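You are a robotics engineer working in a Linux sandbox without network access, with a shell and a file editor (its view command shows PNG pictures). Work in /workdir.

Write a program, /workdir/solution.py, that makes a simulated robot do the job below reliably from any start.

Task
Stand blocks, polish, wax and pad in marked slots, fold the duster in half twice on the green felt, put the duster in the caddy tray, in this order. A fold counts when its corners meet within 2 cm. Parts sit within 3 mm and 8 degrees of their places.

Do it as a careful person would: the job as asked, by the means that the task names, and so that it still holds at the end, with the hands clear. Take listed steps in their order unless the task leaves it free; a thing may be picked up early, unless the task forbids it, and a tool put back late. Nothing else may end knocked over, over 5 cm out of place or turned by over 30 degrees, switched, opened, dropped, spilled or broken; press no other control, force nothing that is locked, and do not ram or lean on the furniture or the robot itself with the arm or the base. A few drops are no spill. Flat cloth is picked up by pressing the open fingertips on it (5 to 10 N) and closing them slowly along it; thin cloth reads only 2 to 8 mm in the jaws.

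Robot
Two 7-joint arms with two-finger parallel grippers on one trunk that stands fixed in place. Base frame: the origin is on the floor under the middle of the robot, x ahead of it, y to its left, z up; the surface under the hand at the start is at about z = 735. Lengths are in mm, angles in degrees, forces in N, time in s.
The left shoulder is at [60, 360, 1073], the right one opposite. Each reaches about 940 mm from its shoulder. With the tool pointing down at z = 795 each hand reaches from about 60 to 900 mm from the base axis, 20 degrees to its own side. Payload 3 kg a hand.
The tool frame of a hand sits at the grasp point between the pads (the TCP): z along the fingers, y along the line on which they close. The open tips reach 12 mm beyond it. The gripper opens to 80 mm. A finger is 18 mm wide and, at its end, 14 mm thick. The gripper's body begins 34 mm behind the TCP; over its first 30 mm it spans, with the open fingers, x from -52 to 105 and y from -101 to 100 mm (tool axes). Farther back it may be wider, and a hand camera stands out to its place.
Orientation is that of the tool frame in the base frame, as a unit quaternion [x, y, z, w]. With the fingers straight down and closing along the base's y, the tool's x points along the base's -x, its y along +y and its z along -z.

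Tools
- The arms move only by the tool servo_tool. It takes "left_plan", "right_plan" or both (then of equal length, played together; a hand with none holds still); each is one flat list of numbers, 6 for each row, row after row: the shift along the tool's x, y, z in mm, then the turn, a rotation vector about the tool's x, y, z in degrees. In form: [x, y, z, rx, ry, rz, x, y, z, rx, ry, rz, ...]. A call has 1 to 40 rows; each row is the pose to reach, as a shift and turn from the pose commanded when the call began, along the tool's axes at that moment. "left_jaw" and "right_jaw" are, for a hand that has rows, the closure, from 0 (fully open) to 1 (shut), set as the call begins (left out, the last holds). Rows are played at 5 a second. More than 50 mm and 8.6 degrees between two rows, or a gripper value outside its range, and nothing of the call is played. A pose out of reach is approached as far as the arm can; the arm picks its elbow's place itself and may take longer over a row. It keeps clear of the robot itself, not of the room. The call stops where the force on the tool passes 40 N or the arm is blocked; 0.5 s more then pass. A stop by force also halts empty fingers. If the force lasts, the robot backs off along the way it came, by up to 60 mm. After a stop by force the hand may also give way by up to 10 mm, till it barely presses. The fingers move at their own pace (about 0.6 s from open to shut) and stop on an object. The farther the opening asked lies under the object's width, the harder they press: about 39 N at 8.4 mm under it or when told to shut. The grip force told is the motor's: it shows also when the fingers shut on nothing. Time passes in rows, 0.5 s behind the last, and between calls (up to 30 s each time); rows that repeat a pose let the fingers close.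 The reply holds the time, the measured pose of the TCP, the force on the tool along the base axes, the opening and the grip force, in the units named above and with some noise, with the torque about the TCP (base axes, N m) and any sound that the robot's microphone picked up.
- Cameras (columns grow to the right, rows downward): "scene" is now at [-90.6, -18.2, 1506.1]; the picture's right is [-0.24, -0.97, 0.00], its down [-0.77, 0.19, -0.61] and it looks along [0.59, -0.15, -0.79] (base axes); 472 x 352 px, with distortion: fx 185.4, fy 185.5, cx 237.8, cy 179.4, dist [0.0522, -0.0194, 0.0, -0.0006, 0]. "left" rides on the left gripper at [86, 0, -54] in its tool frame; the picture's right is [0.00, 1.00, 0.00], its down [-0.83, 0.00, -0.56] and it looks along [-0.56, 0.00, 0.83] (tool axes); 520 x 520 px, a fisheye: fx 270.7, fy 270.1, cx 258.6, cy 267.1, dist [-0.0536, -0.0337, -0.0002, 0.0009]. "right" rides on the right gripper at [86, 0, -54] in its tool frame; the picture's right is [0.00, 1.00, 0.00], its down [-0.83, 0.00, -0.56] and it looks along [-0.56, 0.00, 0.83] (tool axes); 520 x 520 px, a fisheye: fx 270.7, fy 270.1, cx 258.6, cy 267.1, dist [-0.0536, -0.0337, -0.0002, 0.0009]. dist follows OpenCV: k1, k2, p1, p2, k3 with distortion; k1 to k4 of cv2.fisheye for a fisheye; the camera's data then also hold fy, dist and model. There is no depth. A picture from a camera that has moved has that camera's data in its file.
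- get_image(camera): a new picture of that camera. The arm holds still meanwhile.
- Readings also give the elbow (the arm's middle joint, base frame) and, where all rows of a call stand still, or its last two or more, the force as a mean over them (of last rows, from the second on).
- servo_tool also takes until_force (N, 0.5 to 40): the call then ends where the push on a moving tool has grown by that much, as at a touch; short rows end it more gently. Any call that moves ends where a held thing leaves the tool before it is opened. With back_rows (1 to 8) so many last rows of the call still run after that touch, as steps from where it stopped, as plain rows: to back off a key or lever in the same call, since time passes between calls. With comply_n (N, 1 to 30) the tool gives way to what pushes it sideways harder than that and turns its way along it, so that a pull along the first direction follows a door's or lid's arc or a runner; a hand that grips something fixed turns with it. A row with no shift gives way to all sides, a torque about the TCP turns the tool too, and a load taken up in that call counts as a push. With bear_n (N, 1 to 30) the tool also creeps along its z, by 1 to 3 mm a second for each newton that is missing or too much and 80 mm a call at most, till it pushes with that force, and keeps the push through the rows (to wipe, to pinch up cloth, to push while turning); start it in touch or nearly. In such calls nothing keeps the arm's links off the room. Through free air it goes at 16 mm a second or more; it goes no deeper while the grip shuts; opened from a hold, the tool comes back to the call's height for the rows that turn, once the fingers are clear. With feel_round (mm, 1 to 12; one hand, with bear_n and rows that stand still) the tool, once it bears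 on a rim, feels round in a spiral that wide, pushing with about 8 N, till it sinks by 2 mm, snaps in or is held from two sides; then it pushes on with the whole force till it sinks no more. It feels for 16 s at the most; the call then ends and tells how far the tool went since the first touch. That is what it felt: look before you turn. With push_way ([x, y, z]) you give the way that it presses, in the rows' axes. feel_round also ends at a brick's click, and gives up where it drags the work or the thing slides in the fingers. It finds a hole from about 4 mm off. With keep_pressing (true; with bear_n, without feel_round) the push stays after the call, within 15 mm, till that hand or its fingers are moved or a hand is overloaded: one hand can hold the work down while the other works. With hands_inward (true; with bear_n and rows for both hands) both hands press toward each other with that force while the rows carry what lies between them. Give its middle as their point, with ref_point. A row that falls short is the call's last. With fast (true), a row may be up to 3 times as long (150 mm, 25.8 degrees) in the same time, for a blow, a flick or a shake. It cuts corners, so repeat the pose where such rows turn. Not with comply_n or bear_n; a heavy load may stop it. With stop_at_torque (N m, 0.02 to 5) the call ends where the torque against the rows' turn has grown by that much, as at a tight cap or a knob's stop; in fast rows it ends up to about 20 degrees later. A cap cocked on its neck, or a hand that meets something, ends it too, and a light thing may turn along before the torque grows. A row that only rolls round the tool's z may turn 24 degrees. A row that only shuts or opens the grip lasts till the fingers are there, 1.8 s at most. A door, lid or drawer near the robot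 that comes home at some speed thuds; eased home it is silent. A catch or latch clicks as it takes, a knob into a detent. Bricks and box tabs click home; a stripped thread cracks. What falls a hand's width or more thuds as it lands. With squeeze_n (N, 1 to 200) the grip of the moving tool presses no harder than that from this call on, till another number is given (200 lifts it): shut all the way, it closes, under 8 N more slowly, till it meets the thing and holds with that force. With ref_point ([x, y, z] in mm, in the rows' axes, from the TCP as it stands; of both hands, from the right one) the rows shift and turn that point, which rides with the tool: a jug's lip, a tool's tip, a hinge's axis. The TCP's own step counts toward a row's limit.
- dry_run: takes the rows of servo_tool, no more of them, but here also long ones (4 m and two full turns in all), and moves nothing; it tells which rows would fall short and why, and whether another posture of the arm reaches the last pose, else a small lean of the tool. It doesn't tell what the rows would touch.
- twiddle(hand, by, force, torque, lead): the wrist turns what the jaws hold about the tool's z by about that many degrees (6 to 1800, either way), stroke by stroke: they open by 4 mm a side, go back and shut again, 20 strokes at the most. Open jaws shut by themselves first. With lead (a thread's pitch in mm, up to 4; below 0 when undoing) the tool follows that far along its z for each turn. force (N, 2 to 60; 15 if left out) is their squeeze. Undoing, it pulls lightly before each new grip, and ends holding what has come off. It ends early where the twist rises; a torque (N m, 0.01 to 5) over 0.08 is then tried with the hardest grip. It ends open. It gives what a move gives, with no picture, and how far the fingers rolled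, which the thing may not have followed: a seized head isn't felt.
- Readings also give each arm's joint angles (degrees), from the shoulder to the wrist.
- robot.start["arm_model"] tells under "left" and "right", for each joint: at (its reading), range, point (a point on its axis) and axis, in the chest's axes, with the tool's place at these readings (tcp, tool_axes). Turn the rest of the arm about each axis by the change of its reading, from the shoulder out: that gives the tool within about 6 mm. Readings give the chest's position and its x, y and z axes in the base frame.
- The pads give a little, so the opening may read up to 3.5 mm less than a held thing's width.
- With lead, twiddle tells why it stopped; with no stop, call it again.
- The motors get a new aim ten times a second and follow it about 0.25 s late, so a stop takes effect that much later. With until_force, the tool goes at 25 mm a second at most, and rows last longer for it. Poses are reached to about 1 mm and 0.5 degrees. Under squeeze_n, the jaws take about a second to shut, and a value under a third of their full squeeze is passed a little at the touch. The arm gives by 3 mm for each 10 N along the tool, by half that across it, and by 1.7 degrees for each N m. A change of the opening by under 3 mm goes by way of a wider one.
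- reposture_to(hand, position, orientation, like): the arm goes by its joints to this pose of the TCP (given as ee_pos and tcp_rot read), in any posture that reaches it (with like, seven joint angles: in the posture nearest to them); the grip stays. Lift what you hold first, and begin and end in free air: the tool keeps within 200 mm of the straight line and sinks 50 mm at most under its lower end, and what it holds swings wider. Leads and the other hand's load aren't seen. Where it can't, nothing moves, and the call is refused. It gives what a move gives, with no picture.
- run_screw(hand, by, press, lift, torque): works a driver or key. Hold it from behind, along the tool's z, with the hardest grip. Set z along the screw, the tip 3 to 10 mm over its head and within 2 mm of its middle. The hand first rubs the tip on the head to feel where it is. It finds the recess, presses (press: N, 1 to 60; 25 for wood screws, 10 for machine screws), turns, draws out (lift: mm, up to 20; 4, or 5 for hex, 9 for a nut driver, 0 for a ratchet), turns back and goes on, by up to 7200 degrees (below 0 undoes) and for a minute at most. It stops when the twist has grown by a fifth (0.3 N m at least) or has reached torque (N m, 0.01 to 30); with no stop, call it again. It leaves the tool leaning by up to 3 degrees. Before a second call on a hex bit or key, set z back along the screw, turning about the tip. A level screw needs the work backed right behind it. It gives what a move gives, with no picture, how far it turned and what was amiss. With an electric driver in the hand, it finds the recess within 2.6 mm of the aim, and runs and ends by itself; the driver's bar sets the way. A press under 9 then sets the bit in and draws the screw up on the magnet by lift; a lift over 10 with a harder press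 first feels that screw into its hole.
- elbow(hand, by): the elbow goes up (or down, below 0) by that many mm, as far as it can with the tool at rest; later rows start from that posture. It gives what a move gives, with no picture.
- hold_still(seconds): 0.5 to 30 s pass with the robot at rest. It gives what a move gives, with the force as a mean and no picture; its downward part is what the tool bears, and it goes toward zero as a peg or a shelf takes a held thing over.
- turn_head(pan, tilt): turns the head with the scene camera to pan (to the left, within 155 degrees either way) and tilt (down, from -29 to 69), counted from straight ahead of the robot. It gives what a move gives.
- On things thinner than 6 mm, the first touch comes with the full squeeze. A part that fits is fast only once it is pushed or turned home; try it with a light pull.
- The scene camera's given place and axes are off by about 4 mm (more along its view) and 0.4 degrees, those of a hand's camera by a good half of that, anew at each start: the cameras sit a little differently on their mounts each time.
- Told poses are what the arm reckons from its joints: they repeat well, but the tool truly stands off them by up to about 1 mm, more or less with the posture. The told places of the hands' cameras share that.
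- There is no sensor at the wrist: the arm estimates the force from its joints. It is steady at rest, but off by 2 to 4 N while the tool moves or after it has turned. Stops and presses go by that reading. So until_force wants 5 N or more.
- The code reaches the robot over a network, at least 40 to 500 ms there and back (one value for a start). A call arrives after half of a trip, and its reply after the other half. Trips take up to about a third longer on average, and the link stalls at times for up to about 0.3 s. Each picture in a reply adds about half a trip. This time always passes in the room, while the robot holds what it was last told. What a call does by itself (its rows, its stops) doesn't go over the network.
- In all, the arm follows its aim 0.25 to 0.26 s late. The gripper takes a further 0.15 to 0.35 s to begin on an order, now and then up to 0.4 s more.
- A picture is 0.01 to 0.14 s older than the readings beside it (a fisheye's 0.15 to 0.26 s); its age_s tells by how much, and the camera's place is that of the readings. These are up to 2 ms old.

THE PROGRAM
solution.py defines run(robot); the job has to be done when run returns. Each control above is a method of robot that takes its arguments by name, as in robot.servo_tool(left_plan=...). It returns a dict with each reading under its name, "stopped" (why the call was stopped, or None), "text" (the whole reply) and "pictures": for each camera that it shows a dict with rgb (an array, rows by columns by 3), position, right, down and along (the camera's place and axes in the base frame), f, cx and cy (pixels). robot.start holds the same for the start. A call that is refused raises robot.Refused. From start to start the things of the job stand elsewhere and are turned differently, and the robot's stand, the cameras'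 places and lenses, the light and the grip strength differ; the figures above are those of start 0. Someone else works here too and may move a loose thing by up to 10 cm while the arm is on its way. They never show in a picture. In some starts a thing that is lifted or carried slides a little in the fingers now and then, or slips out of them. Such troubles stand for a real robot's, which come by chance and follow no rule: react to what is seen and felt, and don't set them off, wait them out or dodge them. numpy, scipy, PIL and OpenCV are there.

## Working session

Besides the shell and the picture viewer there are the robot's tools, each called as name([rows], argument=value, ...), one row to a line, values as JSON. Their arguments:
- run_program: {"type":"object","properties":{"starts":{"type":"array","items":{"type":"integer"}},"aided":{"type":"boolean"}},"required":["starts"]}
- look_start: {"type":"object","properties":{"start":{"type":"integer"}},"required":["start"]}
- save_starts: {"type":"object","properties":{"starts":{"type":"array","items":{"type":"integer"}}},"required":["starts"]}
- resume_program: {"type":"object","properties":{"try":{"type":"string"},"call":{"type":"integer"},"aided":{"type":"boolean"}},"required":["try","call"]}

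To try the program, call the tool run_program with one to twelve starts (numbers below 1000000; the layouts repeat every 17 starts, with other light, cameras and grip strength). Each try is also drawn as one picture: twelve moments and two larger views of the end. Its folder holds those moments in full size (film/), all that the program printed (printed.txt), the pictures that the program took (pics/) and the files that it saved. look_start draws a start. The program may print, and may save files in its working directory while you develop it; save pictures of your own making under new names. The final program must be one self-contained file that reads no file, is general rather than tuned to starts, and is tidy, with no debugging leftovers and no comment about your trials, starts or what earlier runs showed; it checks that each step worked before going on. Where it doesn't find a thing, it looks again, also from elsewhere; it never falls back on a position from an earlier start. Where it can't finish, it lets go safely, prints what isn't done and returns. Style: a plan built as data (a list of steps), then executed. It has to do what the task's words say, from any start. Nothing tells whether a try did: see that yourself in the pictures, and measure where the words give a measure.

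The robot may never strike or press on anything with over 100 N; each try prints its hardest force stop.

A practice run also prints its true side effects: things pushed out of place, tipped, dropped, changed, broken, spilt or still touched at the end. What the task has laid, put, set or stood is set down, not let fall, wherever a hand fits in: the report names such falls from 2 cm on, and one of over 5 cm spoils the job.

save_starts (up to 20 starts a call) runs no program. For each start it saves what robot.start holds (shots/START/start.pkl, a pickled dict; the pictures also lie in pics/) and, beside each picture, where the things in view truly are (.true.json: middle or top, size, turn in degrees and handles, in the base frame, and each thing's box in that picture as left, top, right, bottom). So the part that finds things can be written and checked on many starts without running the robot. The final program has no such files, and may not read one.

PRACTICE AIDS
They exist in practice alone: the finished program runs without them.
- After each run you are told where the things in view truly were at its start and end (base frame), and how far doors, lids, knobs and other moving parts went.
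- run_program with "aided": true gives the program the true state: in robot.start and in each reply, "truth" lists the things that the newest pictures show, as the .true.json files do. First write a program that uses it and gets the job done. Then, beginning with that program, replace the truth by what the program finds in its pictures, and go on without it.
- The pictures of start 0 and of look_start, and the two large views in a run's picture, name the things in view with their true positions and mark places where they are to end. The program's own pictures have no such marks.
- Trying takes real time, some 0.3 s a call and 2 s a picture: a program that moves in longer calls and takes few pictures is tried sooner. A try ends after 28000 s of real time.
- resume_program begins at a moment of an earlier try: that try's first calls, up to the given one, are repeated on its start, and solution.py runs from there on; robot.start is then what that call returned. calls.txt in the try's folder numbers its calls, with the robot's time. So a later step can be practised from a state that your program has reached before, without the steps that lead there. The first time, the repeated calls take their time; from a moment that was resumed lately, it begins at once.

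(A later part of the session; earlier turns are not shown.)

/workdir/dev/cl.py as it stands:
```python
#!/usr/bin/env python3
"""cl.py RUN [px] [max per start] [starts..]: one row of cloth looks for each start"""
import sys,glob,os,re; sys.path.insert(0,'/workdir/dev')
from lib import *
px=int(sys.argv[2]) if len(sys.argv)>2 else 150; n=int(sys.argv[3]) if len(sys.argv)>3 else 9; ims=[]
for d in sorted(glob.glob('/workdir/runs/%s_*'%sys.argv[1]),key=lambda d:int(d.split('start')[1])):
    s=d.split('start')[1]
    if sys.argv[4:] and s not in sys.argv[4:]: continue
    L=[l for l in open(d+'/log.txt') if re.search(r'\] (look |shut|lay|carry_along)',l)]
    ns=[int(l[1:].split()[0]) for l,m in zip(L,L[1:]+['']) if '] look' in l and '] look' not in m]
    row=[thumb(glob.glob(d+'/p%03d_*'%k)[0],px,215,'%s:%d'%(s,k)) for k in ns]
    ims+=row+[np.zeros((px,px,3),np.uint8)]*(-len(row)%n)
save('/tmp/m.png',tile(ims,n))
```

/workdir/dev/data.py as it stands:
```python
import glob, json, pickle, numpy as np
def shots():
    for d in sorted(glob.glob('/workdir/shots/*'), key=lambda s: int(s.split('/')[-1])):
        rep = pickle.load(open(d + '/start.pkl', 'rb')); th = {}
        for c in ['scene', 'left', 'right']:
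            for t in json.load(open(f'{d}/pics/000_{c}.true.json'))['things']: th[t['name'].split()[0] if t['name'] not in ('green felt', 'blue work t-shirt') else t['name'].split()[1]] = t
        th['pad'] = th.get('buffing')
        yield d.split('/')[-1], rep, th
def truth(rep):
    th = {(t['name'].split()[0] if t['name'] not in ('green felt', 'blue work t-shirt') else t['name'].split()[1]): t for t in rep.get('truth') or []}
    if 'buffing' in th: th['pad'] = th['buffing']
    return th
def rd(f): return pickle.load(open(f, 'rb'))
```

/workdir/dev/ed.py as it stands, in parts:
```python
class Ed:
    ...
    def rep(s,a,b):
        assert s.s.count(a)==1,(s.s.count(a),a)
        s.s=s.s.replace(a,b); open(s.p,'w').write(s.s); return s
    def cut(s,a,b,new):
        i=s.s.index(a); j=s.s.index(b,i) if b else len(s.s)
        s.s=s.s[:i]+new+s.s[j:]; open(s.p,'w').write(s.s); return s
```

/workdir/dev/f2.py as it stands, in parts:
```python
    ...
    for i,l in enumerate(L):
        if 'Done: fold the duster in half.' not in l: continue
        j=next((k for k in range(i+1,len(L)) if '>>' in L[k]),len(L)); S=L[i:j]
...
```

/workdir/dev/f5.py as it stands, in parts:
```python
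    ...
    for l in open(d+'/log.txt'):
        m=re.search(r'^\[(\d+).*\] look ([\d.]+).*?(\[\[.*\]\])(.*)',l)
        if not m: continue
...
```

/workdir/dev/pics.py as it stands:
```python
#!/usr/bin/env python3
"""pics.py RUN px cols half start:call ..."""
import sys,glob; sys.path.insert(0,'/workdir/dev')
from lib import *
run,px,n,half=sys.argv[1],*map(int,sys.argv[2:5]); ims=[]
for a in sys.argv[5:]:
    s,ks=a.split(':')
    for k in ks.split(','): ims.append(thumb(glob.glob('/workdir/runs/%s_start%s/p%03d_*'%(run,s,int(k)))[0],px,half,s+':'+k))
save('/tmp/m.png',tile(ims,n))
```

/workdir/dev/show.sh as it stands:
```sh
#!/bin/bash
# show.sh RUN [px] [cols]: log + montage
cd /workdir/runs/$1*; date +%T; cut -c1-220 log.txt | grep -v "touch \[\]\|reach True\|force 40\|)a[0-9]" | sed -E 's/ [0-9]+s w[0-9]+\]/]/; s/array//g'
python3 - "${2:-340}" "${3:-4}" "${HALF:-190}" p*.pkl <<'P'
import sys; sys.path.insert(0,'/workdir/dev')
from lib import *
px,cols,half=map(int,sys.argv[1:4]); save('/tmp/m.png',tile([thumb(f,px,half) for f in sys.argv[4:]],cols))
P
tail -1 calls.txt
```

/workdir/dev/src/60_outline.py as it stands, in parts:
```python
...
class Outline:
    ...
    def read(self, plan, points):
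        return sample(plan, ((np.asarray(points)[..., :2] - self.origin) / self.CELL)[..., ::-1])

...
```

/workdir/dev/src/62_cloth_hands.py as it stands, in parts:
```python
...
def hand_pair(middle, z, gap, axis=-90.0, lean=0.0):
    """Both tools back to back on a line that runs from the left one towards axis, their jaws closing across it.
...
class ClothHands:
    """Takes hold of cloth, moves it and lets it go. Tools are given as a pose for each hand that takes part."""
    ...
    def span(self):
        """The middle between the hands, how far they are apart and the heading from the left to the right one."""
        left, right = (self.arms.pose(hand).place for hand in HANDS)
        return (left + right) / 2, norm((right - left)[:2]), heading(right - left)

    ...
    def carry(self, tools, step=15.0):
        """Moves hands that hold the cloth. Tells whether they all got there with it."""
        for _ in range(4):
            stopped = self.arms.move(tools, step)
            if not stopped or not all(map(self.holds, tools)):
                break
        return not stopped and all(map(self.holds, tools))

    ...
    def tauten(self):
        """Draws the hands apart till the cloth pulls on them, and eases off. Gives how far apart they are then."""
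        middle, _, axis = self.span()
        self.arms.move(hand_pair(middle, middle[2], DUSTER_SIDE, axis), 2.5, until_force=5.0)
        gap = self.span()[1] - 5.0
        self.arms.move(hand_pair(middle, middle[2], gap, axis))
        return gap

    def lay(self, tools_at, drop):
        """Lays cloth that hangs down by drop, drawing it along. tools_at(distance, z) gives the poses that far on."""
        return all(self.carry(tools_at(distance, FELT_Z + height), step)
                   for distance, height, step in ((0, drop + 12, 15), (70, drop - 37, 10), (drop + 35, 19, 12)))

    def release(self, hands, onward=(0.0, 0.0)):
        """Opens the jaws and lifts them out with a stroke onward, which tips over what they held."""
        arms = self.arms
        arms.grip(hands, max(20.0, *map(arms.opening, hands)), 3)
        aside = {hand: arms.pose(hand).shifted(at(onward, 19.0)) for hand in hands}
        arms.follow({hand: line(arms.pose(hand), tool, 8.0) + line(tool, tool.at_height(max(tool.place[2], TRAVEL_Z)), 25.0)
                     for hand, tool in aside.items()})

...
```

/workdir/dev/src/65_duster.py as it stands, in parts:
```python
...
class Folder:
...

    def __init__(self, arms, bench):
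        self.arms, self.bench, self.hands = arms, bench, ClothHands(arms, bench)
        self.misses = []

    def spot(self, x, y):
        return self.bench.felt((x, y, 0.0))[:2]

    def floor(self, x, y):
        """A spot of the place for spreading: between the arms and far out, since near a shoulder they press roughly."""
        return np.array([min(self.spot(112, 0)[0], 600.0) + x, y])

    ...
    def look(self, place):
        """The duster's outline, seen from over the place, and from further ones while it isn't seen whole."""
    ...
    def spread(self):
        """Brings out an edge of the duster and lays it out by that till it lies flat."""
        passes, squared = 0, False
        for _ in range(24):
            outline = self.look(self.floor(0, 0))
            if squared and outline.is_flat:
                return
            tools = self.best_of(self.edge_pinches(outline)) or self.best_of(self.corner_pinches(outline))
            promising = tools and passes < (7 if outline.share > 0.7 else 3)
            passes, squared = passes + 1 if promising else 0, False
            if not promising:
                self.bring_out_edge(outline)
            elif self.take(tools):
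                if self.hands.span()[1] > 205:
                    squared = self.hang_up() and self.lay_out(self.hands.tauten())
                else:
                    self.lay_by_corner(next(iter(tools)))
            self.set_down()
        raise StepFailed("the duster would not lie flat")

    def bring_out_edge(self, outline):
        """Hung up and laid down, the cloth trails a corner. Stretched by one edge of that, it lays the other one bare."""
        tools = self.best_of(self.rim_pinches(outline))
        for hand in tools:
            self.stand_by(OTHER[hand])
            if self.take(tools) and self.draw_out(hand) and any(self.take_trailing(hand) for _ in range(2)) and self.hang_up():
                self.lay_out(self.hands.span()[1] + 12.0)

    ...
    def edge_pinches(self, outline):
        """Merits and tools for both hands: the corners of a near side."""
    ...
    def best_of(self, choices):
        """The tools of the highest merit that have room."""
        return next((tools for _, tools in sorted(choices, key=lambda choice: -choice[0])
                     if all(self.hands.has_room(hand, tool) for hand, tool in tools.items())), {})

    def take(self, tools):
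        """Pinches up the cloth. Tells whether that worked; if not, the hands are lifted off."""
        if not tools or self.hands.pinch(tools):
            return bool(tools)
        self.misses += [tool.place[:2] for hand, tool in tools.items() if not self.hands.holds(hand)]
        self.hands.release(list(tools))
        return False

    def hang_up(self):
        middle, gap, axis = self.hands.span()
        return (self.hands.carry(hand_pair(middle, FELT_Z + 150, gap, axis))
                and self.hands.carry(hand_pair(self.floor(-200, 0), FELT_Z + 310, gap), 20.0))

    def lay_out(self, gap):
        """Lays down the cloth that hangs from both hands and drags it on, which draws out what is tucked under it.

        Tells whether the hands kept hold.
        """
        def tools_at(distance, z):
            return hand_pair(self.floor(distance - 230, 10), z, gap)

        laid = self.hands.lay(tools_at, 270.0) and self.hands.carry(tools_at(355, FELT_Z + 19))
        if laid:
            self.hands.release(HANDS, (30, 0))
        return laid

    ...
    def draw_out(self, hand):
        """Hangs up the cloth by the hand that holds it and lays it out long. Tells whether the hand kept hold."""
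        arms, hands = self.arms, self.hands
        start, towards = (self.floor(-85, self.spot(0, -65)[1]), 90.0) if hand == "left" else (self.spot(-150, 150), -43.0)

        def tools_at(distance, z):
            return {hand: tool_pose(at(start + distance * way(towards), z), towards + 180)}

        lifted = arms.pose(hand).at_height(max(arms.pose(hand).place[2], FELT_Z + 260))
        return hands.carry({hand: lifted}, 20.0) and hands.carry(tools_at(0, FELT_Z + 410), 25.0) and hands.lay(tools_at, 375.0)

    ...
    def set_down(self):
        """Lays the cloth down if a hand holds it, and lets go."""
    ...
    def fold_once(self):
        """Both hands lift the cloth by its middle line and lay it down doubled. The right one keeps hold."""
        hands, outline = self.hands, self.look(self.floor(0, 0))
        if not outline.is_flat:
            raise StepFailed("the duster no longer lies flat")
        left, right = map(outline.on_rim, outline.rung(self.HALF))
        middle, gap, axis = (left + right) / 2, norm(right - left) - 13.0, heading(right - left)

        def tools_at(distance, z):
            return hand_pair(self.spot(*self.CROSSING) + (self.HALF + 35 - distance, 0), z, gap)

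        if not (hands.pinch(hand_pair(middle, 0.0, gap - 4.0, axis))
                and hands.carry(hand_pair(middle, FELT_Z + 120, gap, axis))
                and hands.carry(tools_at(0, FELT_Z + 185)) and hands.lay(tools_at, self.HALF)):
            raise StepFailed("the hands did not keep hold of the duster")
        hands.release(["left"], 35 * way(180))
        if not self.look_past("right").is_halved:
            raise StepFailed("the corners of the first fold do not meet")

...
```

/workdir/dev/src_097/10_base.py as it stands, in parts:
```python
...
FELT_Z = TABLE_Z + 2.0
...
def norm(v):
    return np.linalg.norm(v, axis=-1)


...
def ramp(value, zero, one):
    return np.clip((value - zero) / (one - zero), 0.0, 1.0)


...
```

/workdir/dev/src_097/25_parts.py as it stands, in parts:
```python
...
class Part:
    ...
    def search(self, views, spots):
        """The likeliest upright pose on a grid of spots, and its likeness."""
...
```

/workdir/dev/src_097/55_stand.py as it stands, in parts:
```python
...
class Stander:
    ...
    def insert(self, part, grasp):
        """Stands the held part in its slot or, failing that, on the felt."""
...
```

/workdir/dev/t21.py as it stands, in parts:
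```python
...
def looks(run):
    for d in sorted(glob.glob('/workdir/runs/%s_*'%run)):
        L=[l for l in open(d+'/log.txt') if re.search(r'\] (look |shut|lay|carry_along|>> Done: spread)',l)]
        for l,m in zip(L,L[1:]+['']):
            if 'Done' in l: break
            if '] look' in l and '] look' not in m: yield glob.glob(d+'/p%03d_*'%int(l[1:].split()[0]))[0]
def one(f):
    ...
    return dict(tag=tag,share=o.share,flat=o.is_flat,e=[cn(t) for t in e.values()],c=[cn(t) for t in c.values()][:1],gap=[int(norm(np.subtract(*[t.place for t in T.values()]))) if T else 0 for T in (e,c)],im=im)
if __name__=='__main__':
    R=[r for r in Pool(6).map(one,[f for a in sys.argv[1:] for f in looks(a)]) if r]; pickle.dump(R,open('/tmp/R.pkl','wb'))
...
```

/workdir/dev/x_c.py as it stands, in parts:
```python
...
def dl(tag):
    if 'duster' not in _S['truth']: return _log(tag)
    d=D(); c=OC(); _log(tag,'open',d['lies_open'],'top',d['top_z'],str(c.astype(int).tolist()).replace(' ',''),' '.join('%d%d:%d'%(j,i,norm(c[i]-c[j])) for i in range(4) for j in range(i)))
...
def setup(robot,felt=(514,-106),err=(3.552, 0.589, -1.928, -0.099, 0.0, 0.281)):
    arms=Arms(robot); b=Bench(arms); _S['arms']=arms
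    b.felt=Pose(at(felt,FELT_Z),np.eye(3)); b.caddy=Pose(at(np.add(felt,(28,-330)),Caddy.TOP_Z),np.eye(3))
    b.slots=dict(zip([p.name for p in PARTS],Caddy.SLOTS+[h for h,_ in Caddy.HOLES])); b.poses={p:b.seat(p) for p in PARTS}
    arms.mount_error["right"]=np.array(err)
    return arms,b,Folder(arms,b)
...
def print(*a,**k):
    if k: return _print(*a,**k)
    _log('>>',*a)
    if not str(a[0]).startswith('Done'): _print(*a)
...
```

```bash
cd /workdir/dev; cp -r src src_100; ./sm.py 100; ./cl.py 100 150 13
```

```text
100_start86 701s w1227: slip@146 PARTS@222(403s) j6.2 slip@246 j2.9 j2.1 ACROSS j2.1/2.1 t244 FLAT@298 j2.1/2.1 F1@318<23 297 276 295 274 8|281 128 306 147 > j3.4 ~ F2@344<27 24 29 24 25 5|147 151 153 150 > j3.1 ~ TRAY@369<26 24 28 23 25 4|147 149 151 153 >
100_start87 678s w1282: PARTS@193(336s) j2.7 j2.0 ACROSS j2.0 j3.1 ACROSS j2.0 j1.7 ACROSS j2.0/2.4 t272 CRASH@333 !@333 CRASH TimeoutError('cloth time limit') (2355, '_gu<276 398 234 132 174 267|283 126 332 249 >
100_start88 665s w1200: PARTS@167(346s) j2.8 j2.0 ACROSS j2.0/2.0 t239 FLAT@233 j2.0/2.0 F1@253<8 300 292 294 286 6|281 134 302 150 > j5.2 ~ F2@279<7 4 8 14 13 15|152 150 152 147 > j2.4 ~ TRAY@304<7 4 7 7 5 7|150 150 151 147 >
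100_start89 694s w1372: PARTS@183(350s) slip@197 j1.9 j8.9 j2.6 ACROSS j1.9 j0.0 j0.0 j0.0 j0.7 j1.9 ACROSS j2.2/1.9 t230 CRASH@339 !@339 CRASH TimeoutError('cloth time limit') (2355, '_gu<272 340 120 241 307 280|290 262 285 156 >
100_start90 646s w1163: PARTS@182(352s) j2.0 j2.0 ACROSS j2.0/2.0 t251 FLAT@249 j2.0/2.0 F1@269<1 296 295 294 293 11|276 134 299 146 > j2.5 ~ F2@295<7 9 11 11 7 7|149 151 150 148 > j2.8 ~ TRAY@320<8 7 9 9 4 7|148 151 151 147 >
100_start91 668s w1244: PARTS@180(327s) j2.7 meet@204 meet@206 meet@210 meet@212 ACROSS j2.0 j2.7 ACROSS j2.0 j2.0 ACROSS j2.0 j2.0 ACROSS CRASH@330 !@330 CRASH TimeoutError('cloth time limit') (2355, '_gu<257 365 118 208 180 292|296 124 329 254 >
100_start92 712s w1281: PARTS@198(403s) j2.7 j2.0 ACROSS j2.0/2.0 t253 FLAT@264 j2.0/2.0 F1@284<3 294 293 289 288 6|272 134 300 148 > j5.8 ~ F2@310<6 13 13 14 13 5|149 151 141 150 > j5.3 ~ TRAY@335<6 12 11 11 8 3|148 152 150 151 >
100_start93 680s w1297: PARTS@169(328s) j2.4 j2.2 ACROSS j0.0 j0.0 j0.0 ACROSS j1.9 j2.7 ACROSS j2.4 j1.9 ACROSS CRASH@322 !@322 CRASH TimeoutError('cloth time limit') (2355, '_gu<166 274 245 160 28 221|272 35 227 219 >
100_start94 723s w1429: PARTS@168(309s) j1.9 j1.9 ACROSS j1.9 j2.4 ACROSS j1.9/1.7 CORNER j1.9/1.9 t240 FLAT@296 j1.9/1.9 F1@316<16 292 286 280 275 20|273 137 297 146 > j2.4 ~ F2@340<5 8 9 22 20 18|151 152 152 137 > j2.6 ~ TRAY@365<3 9 7 11 10 3|143 153 147 150 >
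100_start95 644s w1215: PARTS@174(322s) j2.0 j2.3 ACROSS j2.0/2.0 t249 FLAT@238 j2.0/2.0 F1@258<3 295 293 279 277 23|277 135 303 148 > j2.7 ~ F2@284<4 16 16 27 23 23|151 148 138 156 > !@288  the duster has come unfolded.<4 16 16 27 23 23|151 148 138 156 > j2.0 j2.7 ACROSS CRASH@328 !@328 CRASH TimeoutError('cloth time limit') (2355, '_gu<51 196 212 192 214 38|154 132 226 136 >
```

View /tmp/m.png

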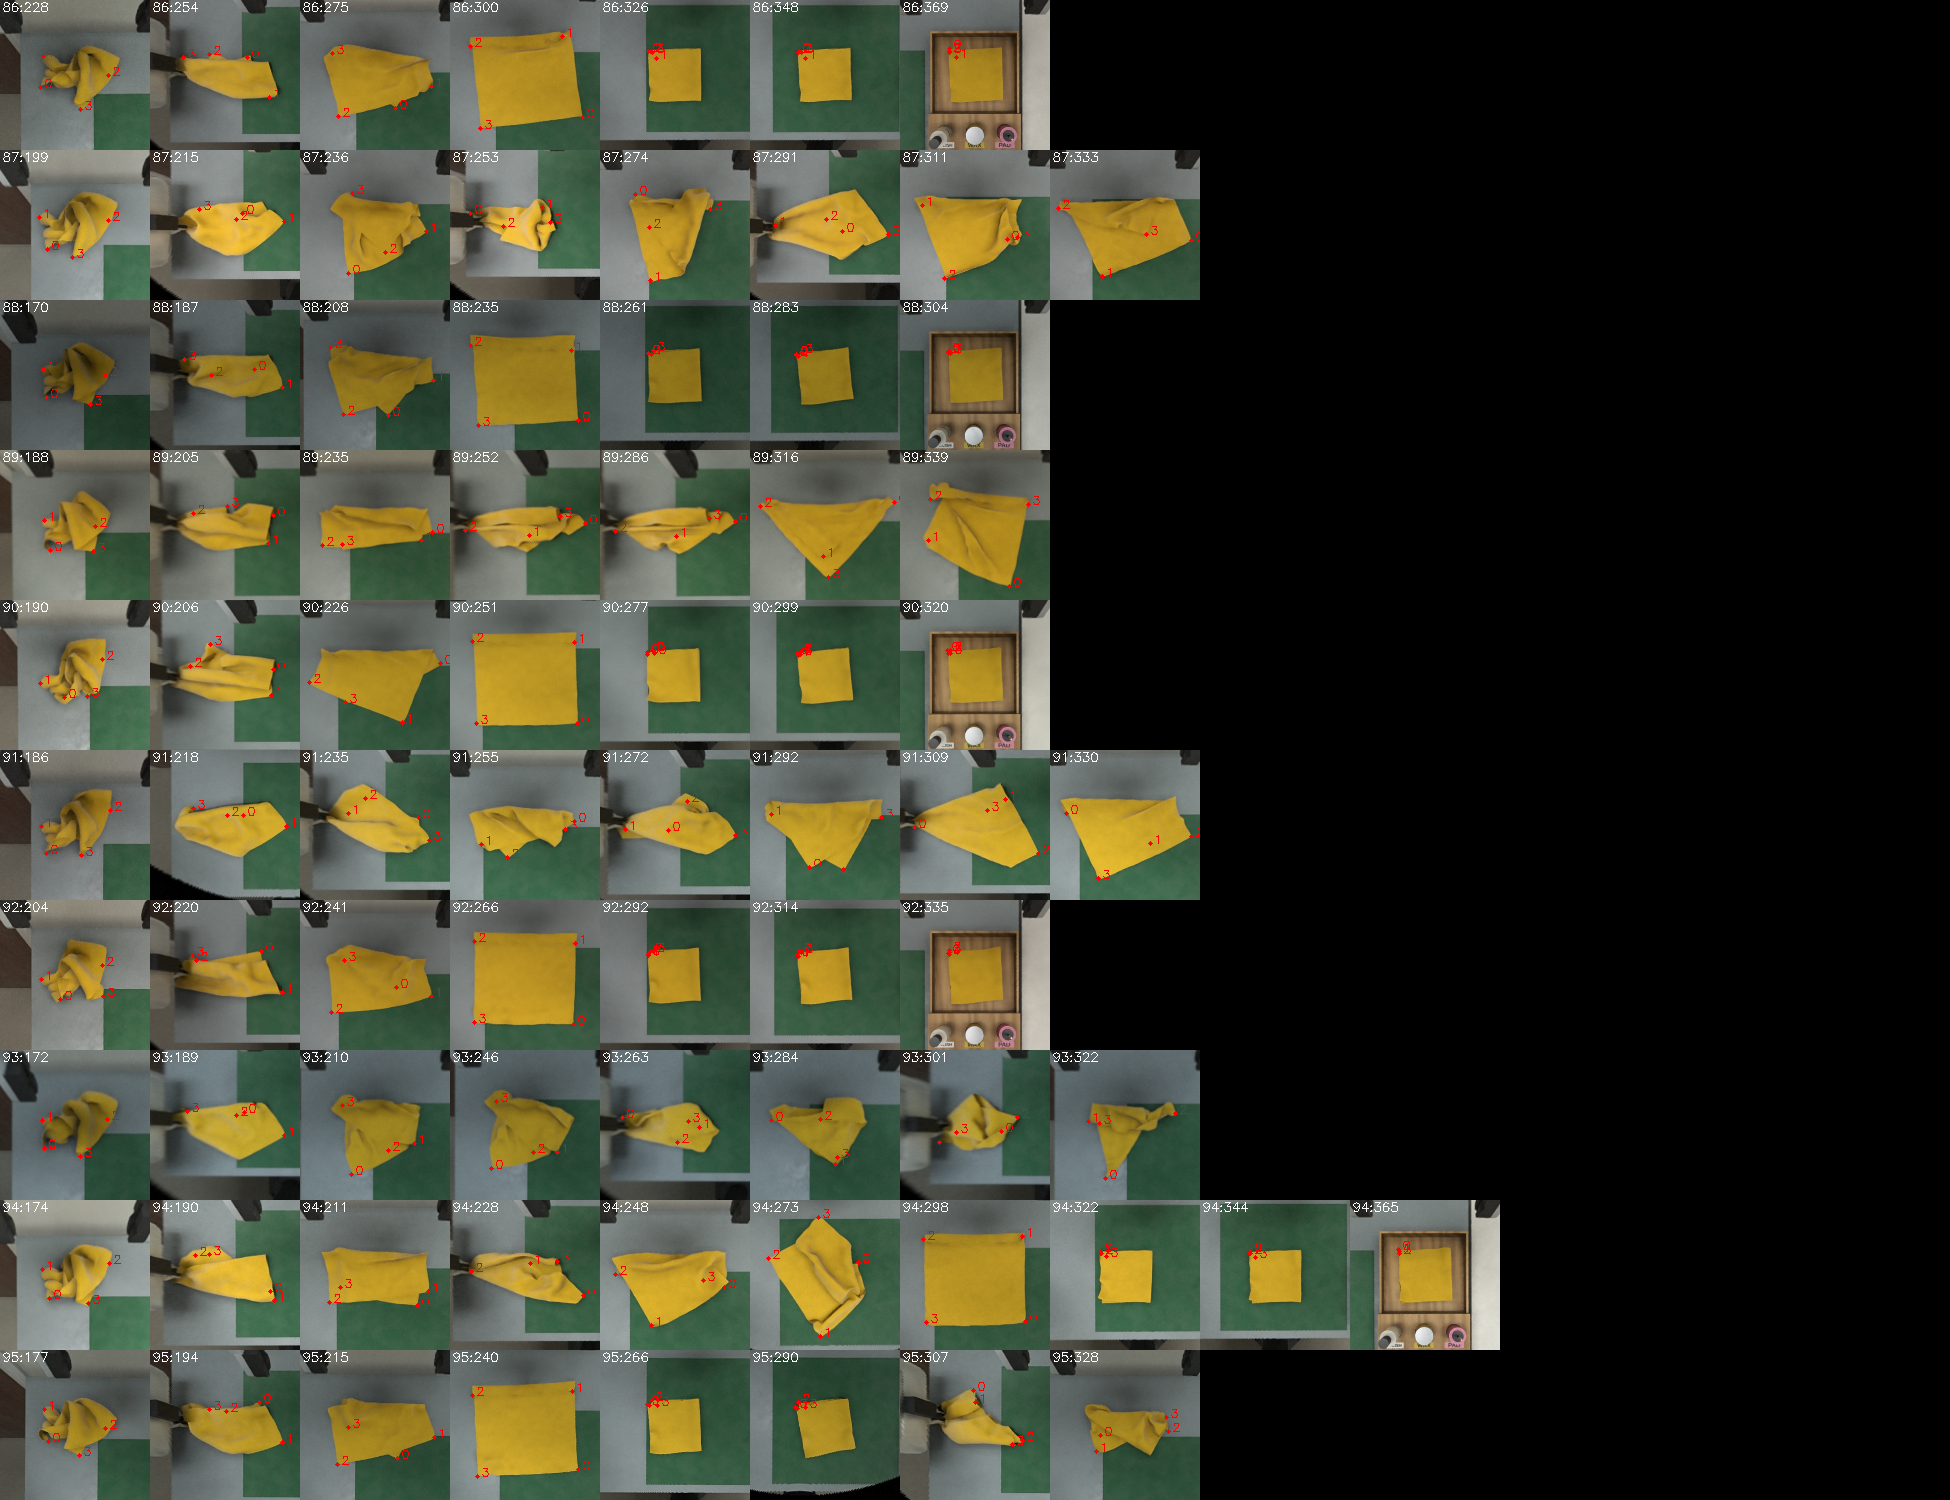

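```bash
cd /workdir/dev; ls ../runs/100_start86 | grep "^p3" | tr '\n' ' '; ./pics.py 100 380 5 190 86:300,318,326,348,369 95:240,258,266,284,288 94:298,316,322 88:235,253; grep "meet" ../runs/100_start91/log.txt | sed -E "s/\['.*'\]//" | cut -c1-260; grep -h "shut\|reach" ../runs/100_start93/log.txt | grep -v can_ | sed -n 5,10p | cut -c1-120;  grep -h "shut\|reach" ../runs/100_start89/log.txt | grep -v can_ | sed -n 8,15p | cut -c1-120
```

```text
p300_right_view_from.pkl p318_left_view_from.pkl p326_right_view_from.pkl p344_right_view_from.pkl p346_right_view_from.pkl p348_right_view_from.pkl p360_right__see.pkl p369_right_view_from.pkl [204 381s w462]    stop:   [440.  91. 870.] 43.7/0N [  5  26   2 142  -5  12 -78] [  6  33  46 117 -34  44  40]
[206 383s w471]    stop:   [440.  91. 874.] 43.7/0N [  5  26   2 142  -5  12 -78] [  5  32  46 117 -34  44  39]
[210 389s w492]    stop:   [450.  91. 870.] 43.7/0N [  5  26   2 142  -5  12 -78] [  6  34  45 116 -34  45  38]
[212 391s w499]    stop:   [450.  91. 871.] 43.7/0N [  5  26   2 142  -5  12 -78] [  6  34  45 116 -34  44  38]
[213 436s w588] reach True [array([0.6, 0.8, 0.1])]
[220 448s w621] shut False ([(0.0, 30.4)], [array([573.,  49., 752.])])
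[230 462s w658] shut False ([(0.0, 30.4)], [array([573.,  50., 750.])])
[241 478s w700] shut False ([(0.0, 31.5)], [array([574.,  50., 749.])])
[249 498s w727] reach True [array([-0.8,  1.1, -0.4])]
[256 510s w768] shut True ([(1.9, 39.9)], [array([575.,  84., 751.])])
[254 522s w869] reach True [array([-1.5,  0.5, -0.3])]
[261 538s w930] shut False ([(0.0, 34.6)], [array([478., -60., 755.])])
[271 553s w985] shut False ([(0.0, 34.5)], [array([478., -59., 754.])])
[282 570s w1034] shut False ([(0.0, 34.5)], [array([478., -59., 753.])])
[288 583s w1068] reach True [array([ 1.4, -1. , -1.6])]
[295 595s w1102] shut False ([(0.7, 44.6)], [array([504., -69., 753.])])
[305 611s w1146] shut True ([(1.9, 44.7)], [array([503., -69., 753.])])
[318 647s w1223] reach True [array([-1. , -3.3, -0.2]), array([ 0.5,  1.8, -1.7])]
```

View /tmp/m.png

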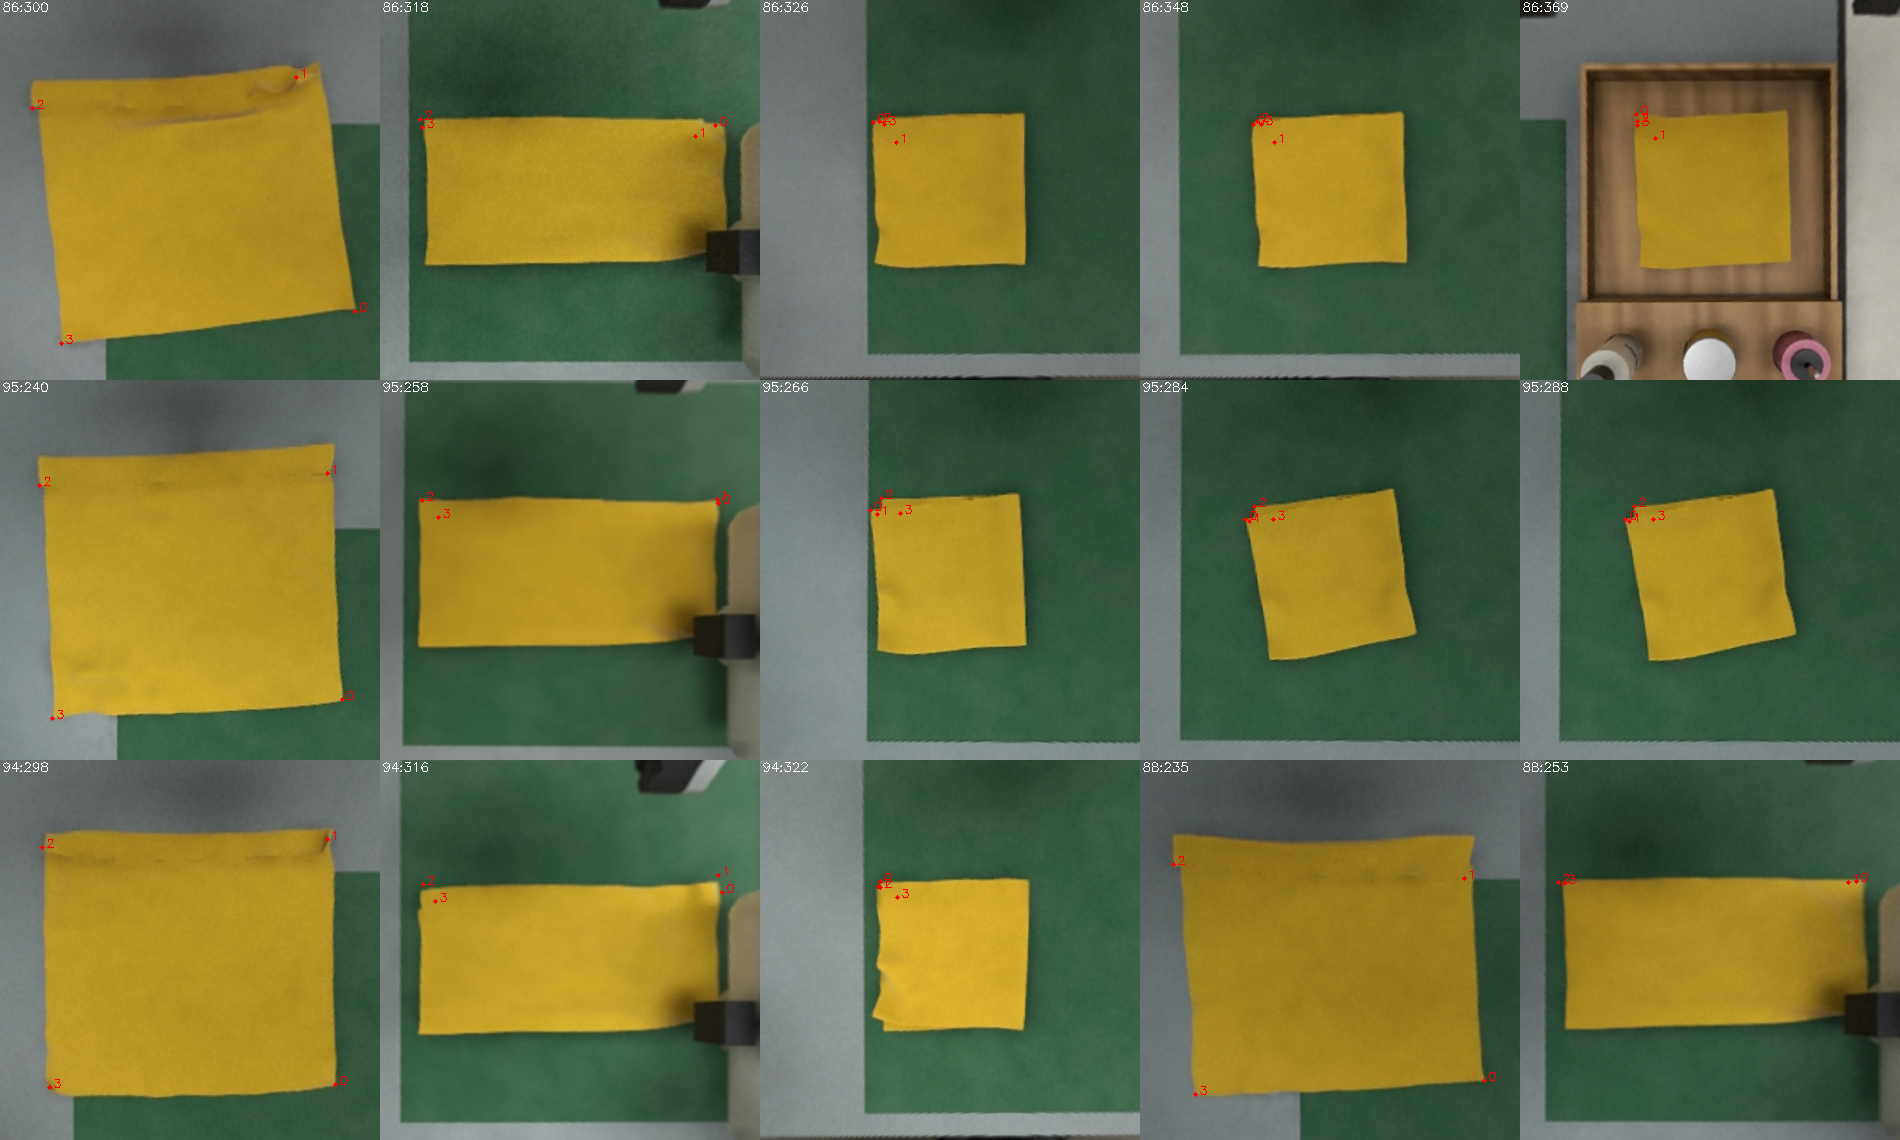

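```bash
cd /workdir/dev; cat > t24.py <<'E'
import sys,glob,re; sys.path.insert(0,'/workdir/dev')
from lib import *
def folds(run):
  for d in sorted(glob.glob('/workdir/runs/%s_*'%run)):
    L=open(d+'/log.txt').read().split('\n')
    for i,l in enumerate(L):
        if 'Done: fold the duster in half.' in l or 'first fold do not' in l:
            K=[m for m in L[:i] if '] look' in m][-2:]
            yield d,[glob.glob(d+'/p%03d_*'%int(m[1:].split()[0]))[0] for m in K],[np.array(eval(re.search(r'\[\[.*\]\]',m)[0])) for m in K]
if __name__=='__main__':
  for run in sys.argv[1:]:
    for d,fs,(A,B) in folds(run):
        o=np.argsort(A[:,0]); n=sorted(o[:2],key=lambda i:-A[i,1]); f=sorted(o[2:],key=lambda i:-A[i,1])
        print(d[-11:].replace('start',''),*['| n%d z%d f%d z%d -> %d %s zn%d'%(a,A[a,2]-735,b,A[b,2]-735,norm(B[a]-B[b]),str((B[a]-B[b]).tolist()).replace(' ',''),B[a,2]-737) for a,b in zip(n,f)])
E
python3 t24.py 082 095 096 097 100
```

```text
082_52 | n2 z3 f1 z12 -> 22 [14,12,-12] zn2 | n3 z9 f0 z13 -> 5 [-4,4,0] zn1
082_53 | n3 z3 f2 z4 -> 4 [-2,-4,-2] zn3 | n0 z15 f1 z20 -> 6 [-2,-6,0] zn2
082_59 | n3 z3 f0 z12 -> 9 [-3,-9,0] zn7 | n2 z3 f1 z4 -> 5 [-4,-4,1] zn6
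082_60 | n0 z3 f1 z7 -> 18 [-4,18,-2] zn1 | n3 z3 f2 z3 -> 51 [20,46,-10] zn1
082_60 | n1 z3 f0 z9 -> 10 [-10,-2,0] zn1 | n2 z3 f3 z33 -> 2 [-2,-1,-1] zn7
082_61 | n3 z3 f2 z19 -> 5 [-1,-5,-1] zn2 | n0 z3 f1 z13 -> 10 [-6,-9,1] zn2
082_62 | n3 z3 f2 z10 -> 1 [-1,-1,-1] zn3 | n0 z19 f1 z15 -> 12 [-3,-7,-10] zn1
082_63 | n0 z22 f1 z13 -> 10 [-8,6,0] zn1 | n3 z3 f2 z11 -> 5 [-2,5,0] zn1
095_66 | n1 z1 f2 z11 -> 5 [-4,-2,-3] zn1 | n0 z15 f3 z7 -> 5 [-3,-5,0] zn1
095_67 | n0 z4 f3 z9 -> 5 [-5,3,0] zn1 | n1 z12 f2 z4 -> 9 [-5,5,-6] zn1
095_72 | n2 z7 f3 z16 -> 5 [-4,-3,0] zn1 | n1 z3 f0 z2 -> 8 [0,-8,-1] zn1
095_74 | n0 z4 f1 z13 -> 1 [0,1,0] zn5 | n3 z15 f2 z12 -> 4 [-4,0,-1] zn1
096_79 | n3 z3 f0 z1 -> 17 [-13,-12,-3] zn9 | n2 z12 f1 z7 -> 9 [-6,-7,0] zn1
096_80 | n3 z4 f0 z10 -> 6 [-6,-3,0] zn1 | n2 z3 f1 z11 -> 5 [-5,-2,1] zn5
096_84 | n0 z1 f3 z4 -> 7 [-3,4,-5] zn1 | n1 z3 f2 z11 -> 5 [-5,2,0] zn1
097_85 | n2 z1 f3 z8 -> 4 [-3,-3,-1] zn4 | n1 z3 f0 z18 -> 4 [-4,-1,0] zn1
100_86 | n3 z5 f2 z5 -> 8 [-8,-2,-1] zn1 | n0 z11 f1 z20 -> 23 [11,-21,-1] zn1
100_88 | n3 z1 f2 z6 -> 6 [-1,-6,0] zn1 | n0 z7 f1 z9 -> 8 [1,-8,-1] zn1
100_90 | n3 z4 f2 z9 -> 11 [-11,-2,-2] zn1 | n0 z7 f1 z10 -> 1 [0,-1,-1] zn1
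100_92 | n3 z1 f2 z6 -> 6 [-4,-5,-2] zn5 | n0 z13 f1 z7 -> 3 [-1,-1,-3] zn1
100_94 | n3 z10 f2 z18 -> 20 [-16,-12,-2] zn0 | n0 z3 f1 z21 -> 16 [-15,-6,-3] zn14
100_95 | n3 z6 f2 z6 -> 23 [-17,-16,-2] zn1 | n0 z3 f1 z7 -> 3 [-3,-2,-1] zn6
```

```bash
cd /workdir/dev; python3 - <<'E'
from ed import Ed
e=Ed('src/62_cloth_hands.py')
e.rep('''
    def __init__(self, arms, bench):''','''    # Ways of laying cloth down, as shares of the way and of the height. The arc keeps cloth of a known length taut.
    SLOPE = ((0, 1.04), (0.2, 0.88), (1, 0))
    ARC = ((0, 1.02), (0.38, 0.92), (0.7, 0.69), (0.91, 0.38), (1, 0))

    def __init__(self, arms, bench):''')
e.cut('    def lay(self','    def release','''    def lay(self, tools_at, drop, course, drag=0.0):
        """Lays cloth that hangs down by drop and drags it on. tools_at(distance, z) gives the poses that far along."""
        stages = [(share * (drop + 35), max(height * drop, 19.0)) for share, height in course]
        return all(self.carry(tools_at(distance, FELT_Z + height), 13.0)
                   for distance, height in stages + [(drop + 35 + drag, 19.0)] * (drag > 0))

''')
e=Ed('src/65_duster.py')
e.rep("self.lay_out(self.hands.tauten())","self.lay_out(self.hands.tauten(), ClothHands.ARC)")
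e.rep("self.lay_out(self.hands.span()[1] + 12.0)","self.lay_out(self.hands.span()[1] + 12.0, ClothHands.SLOPE)")
e.rep("def lay_out(self, gap):","def lay_out(self, gap, course):")
e.rep("self.hands.lay(tools_at, 270.0) and self.hands.carry(tools_at(355, FELT_Z + 19))","self.hands.lay(tools_at, 270.0, course, 50.0)")
e.rep("        return hands.carry({hand: lifted}, 20.0) and hands.carry(tools_at(0, FELT_Z + 410), 25.0) and hands.lay(tools_at, 375.0)",
"""        return (hands.carry({hand: lifted}, 20.0) and hands.carry(tools_at(0, FELT_Z + 410), 25.0)
                and hands.lay(tools_at, 375.0, hands.SLOPE))""")
e.rep("return hand_pair(self.spot(*self.CROSSING) + (self.HALF + 35 - distance, 0), z, gap)","return hand_pair(self.spot(*self.CROSSING) + (300 - distance, 0), z, gap, lean=15 * ramp(distance, 120, 0))")
e.rep("and hands.carry(hand_pair(middle, FELT_Z + 120, gap, axis))","and hands.carry(hand_pair(middle, FELT_Z + 165, gap, axis))")
e.rep("and hands.carry(tools_at(0, FELT_Z + 185)) and hands.lay(tools_at, self.HALF)):","and hands.carry(tools_at(0, FELT_Z + 185)) and hands.lay(tools_at, self.HALF, hands.ARC, 118.0)):")
E
grep -n "def ramp" -A3 src/10_base.py
cat > x_e.py <<'E'
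def run(robot):
    arms,b,f=setup(robot,(514,-106),ERR); hands=f.hands
    o=f.look(f.floor(0,0))
    if f.take(f.best_of(f.edge_pinches(o))) and f.hang_up():
        g=hands.tauten(); arms.look('scene'); dl('hung'); f.lay_out(g,hands.ARC)
    f.set_down(); f.look(f.floor(0,0))
E
echo "ERR=$(grep -h "'ERR'" ../runs/100_start86/log.txt | tail -1 | sed -E 's/.*\], (\[.*\])\)/\1/')" | tee x_err.py; ./mk.sh dbg.py x_c.py x_err.py x_e.py; python3 mock3.py 1 | tail -3 | cut -c1-150; sed -n 296,300p ../runs/100_start86/calls.txt | cut -c1-80
```

```text
74:def ramp(value, zero, one):
75-    return np.clip((value - zero) / (one - zero), 0.0, 1.0)
76-
77-
ERR=[-0.83, 0.541, 1.937, -0.045, 0.083, -0.052]
2403 lines
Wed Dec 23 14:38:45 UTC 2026
[7 329s w0] look 0.91 open 0.89 top 750.0 [[372,-189,741],[606,-176,748],[609,112,750],[376,99,745]] 01:234 02:383 12:288 03:288 13:358 23:233
[7 329s w0]    (372,-189)a91/1.0 (639,-184)a88/1.0 (637,117)a78/0.7 (372,103)a87/1.0 sides [292. 267. 302. 265.] [(array([372, 103]), array([ 372, -18

296 571.2 s servo_tool
297 574.6 s servo_tool
298 574.8 s get_image
299 576.0 s servo_tool
300 576.1 s get_image
```

resume_program(try="100_start86", call=298, aided=true)

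```text
start 86: the program ran to its end; ended at 627 s after 28 calls; force stops 0; side effects: none; picture: runs/101_start86/film.png
truly, at the start (base frame, mm): purple sanding block middle [453.0, 259.0, 765.0], turned 79.0 degrees; red sanding block middle [464.0, 142.0, 765.0], turned 8.0 degrees; orange sanding block middle [413.0, -77.0, 767.0], turned -95.0 degrees; green sanding block middle [396.0, 45.0, 767.0], turned -146.0 degrees; blue sanding block middle [422.0, -21.0, 767.0], turned 113.0 degrees; polish bottle middle [375.0, 228.0, 782.0], turned 15.0 degrees; wax tin middle [539.0, 147.0, 762.0], turned 169.0 degrees; buffing pad middle [395.0, 139.0, 773.0], turned -69.0 degrees; duster middle [753.0, 128.0, 753.0], its own corners [[717.0, 229.0, 738.0], [801.0, 218.0, 747.0], [753.0, 29.0, 736.0], [654.0, 111.0, 736.0]], 25% lying open; green felt top [514.0, -106.0, 737.0], turned 90.0 degrees; caddy tray top [626.0, -436.0, 741.0], turned -90.0 degrees; finishing caddy middle [542.0, -436.0, 752.0], turned -90.0 degrees
truly, at the end (base frame, mm): purple sanding block middle [392.0, -342.0, 773.0], turned 90.0 degrees; red sanding block middle [392.0, -389.0, 773.0], turned -90.0 degrees; orange sanding block middle [392.0, -436.0, 773.0], turned -90.0 degrees; green sanding block middle [392.0, -483.0, 773.0], turned -90.0 degrees; blue sanding block middle [393.0, -529.0, 773.0], turned 90.0 degrees; polish bottle middle [471.0, -358.0, 790.0], turned 15.0 degrees; wax tin middle [472.0, -436.0, 770.0], turned 179.0 degrees; buffing pad middle [471.0, -515.0, 781.0], turned -69.0 degrees; duster middle [639.0, 13.0, 739.0], its own corners [[718.0, -133.0, 741.0], [517.0, -112.0, 746.0], [500.0, 162.0, 736.0], [713.0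, 158.0, 751.0]], 84% lying open; green felt top [514.0, -106.0, 737.0], turned 90.0 degrees; caddy tray top [626.0, -436.0, 741.0], turned -90.0 degrees
truly, parts that move: door lever turns from 0 (shut) to 40 (open) degrees: -0 at the start, -0 to -0 on the way, -0 at the end
```

```bash
cd /workdir/dev; ./show.sh 101 520 3
```

```text
14:58:21
[2] look 0.86 open 0.86 top 760.0 [[513,-170,746],[739,-109,755],[716,151,740],[480,122,740]] 01:234 02:379 12:261 03:293 13:347 23:237
[11] shut True ([(2.1, 23.7), (2.1, 23.7)], [([515., 101., 751.]), ([ 545., -144.,  751.])])
[13] hang_up True span 243
[15] tauten 248.90 [(2.1, 23.9), (2.1, 23.9)]
[16] hung open 0.09 top 1048.0 [[388,-143,1024],[396,-123,800],[415,147,783],[391,150,1022]] 01:225 02:378 12:271 03:293 13:351 23:240
[22] lay True [(2.1, 24.3), (2.1, 23.8)]
[28] look 0.87 open 0.84 top 763.0 [[718,-133,741],[517,-112,746],[500,162,736],[713,158,751]] 01:202 02:366 12:274 03:291 13:333 23:213
326 627.2 s get_image
```

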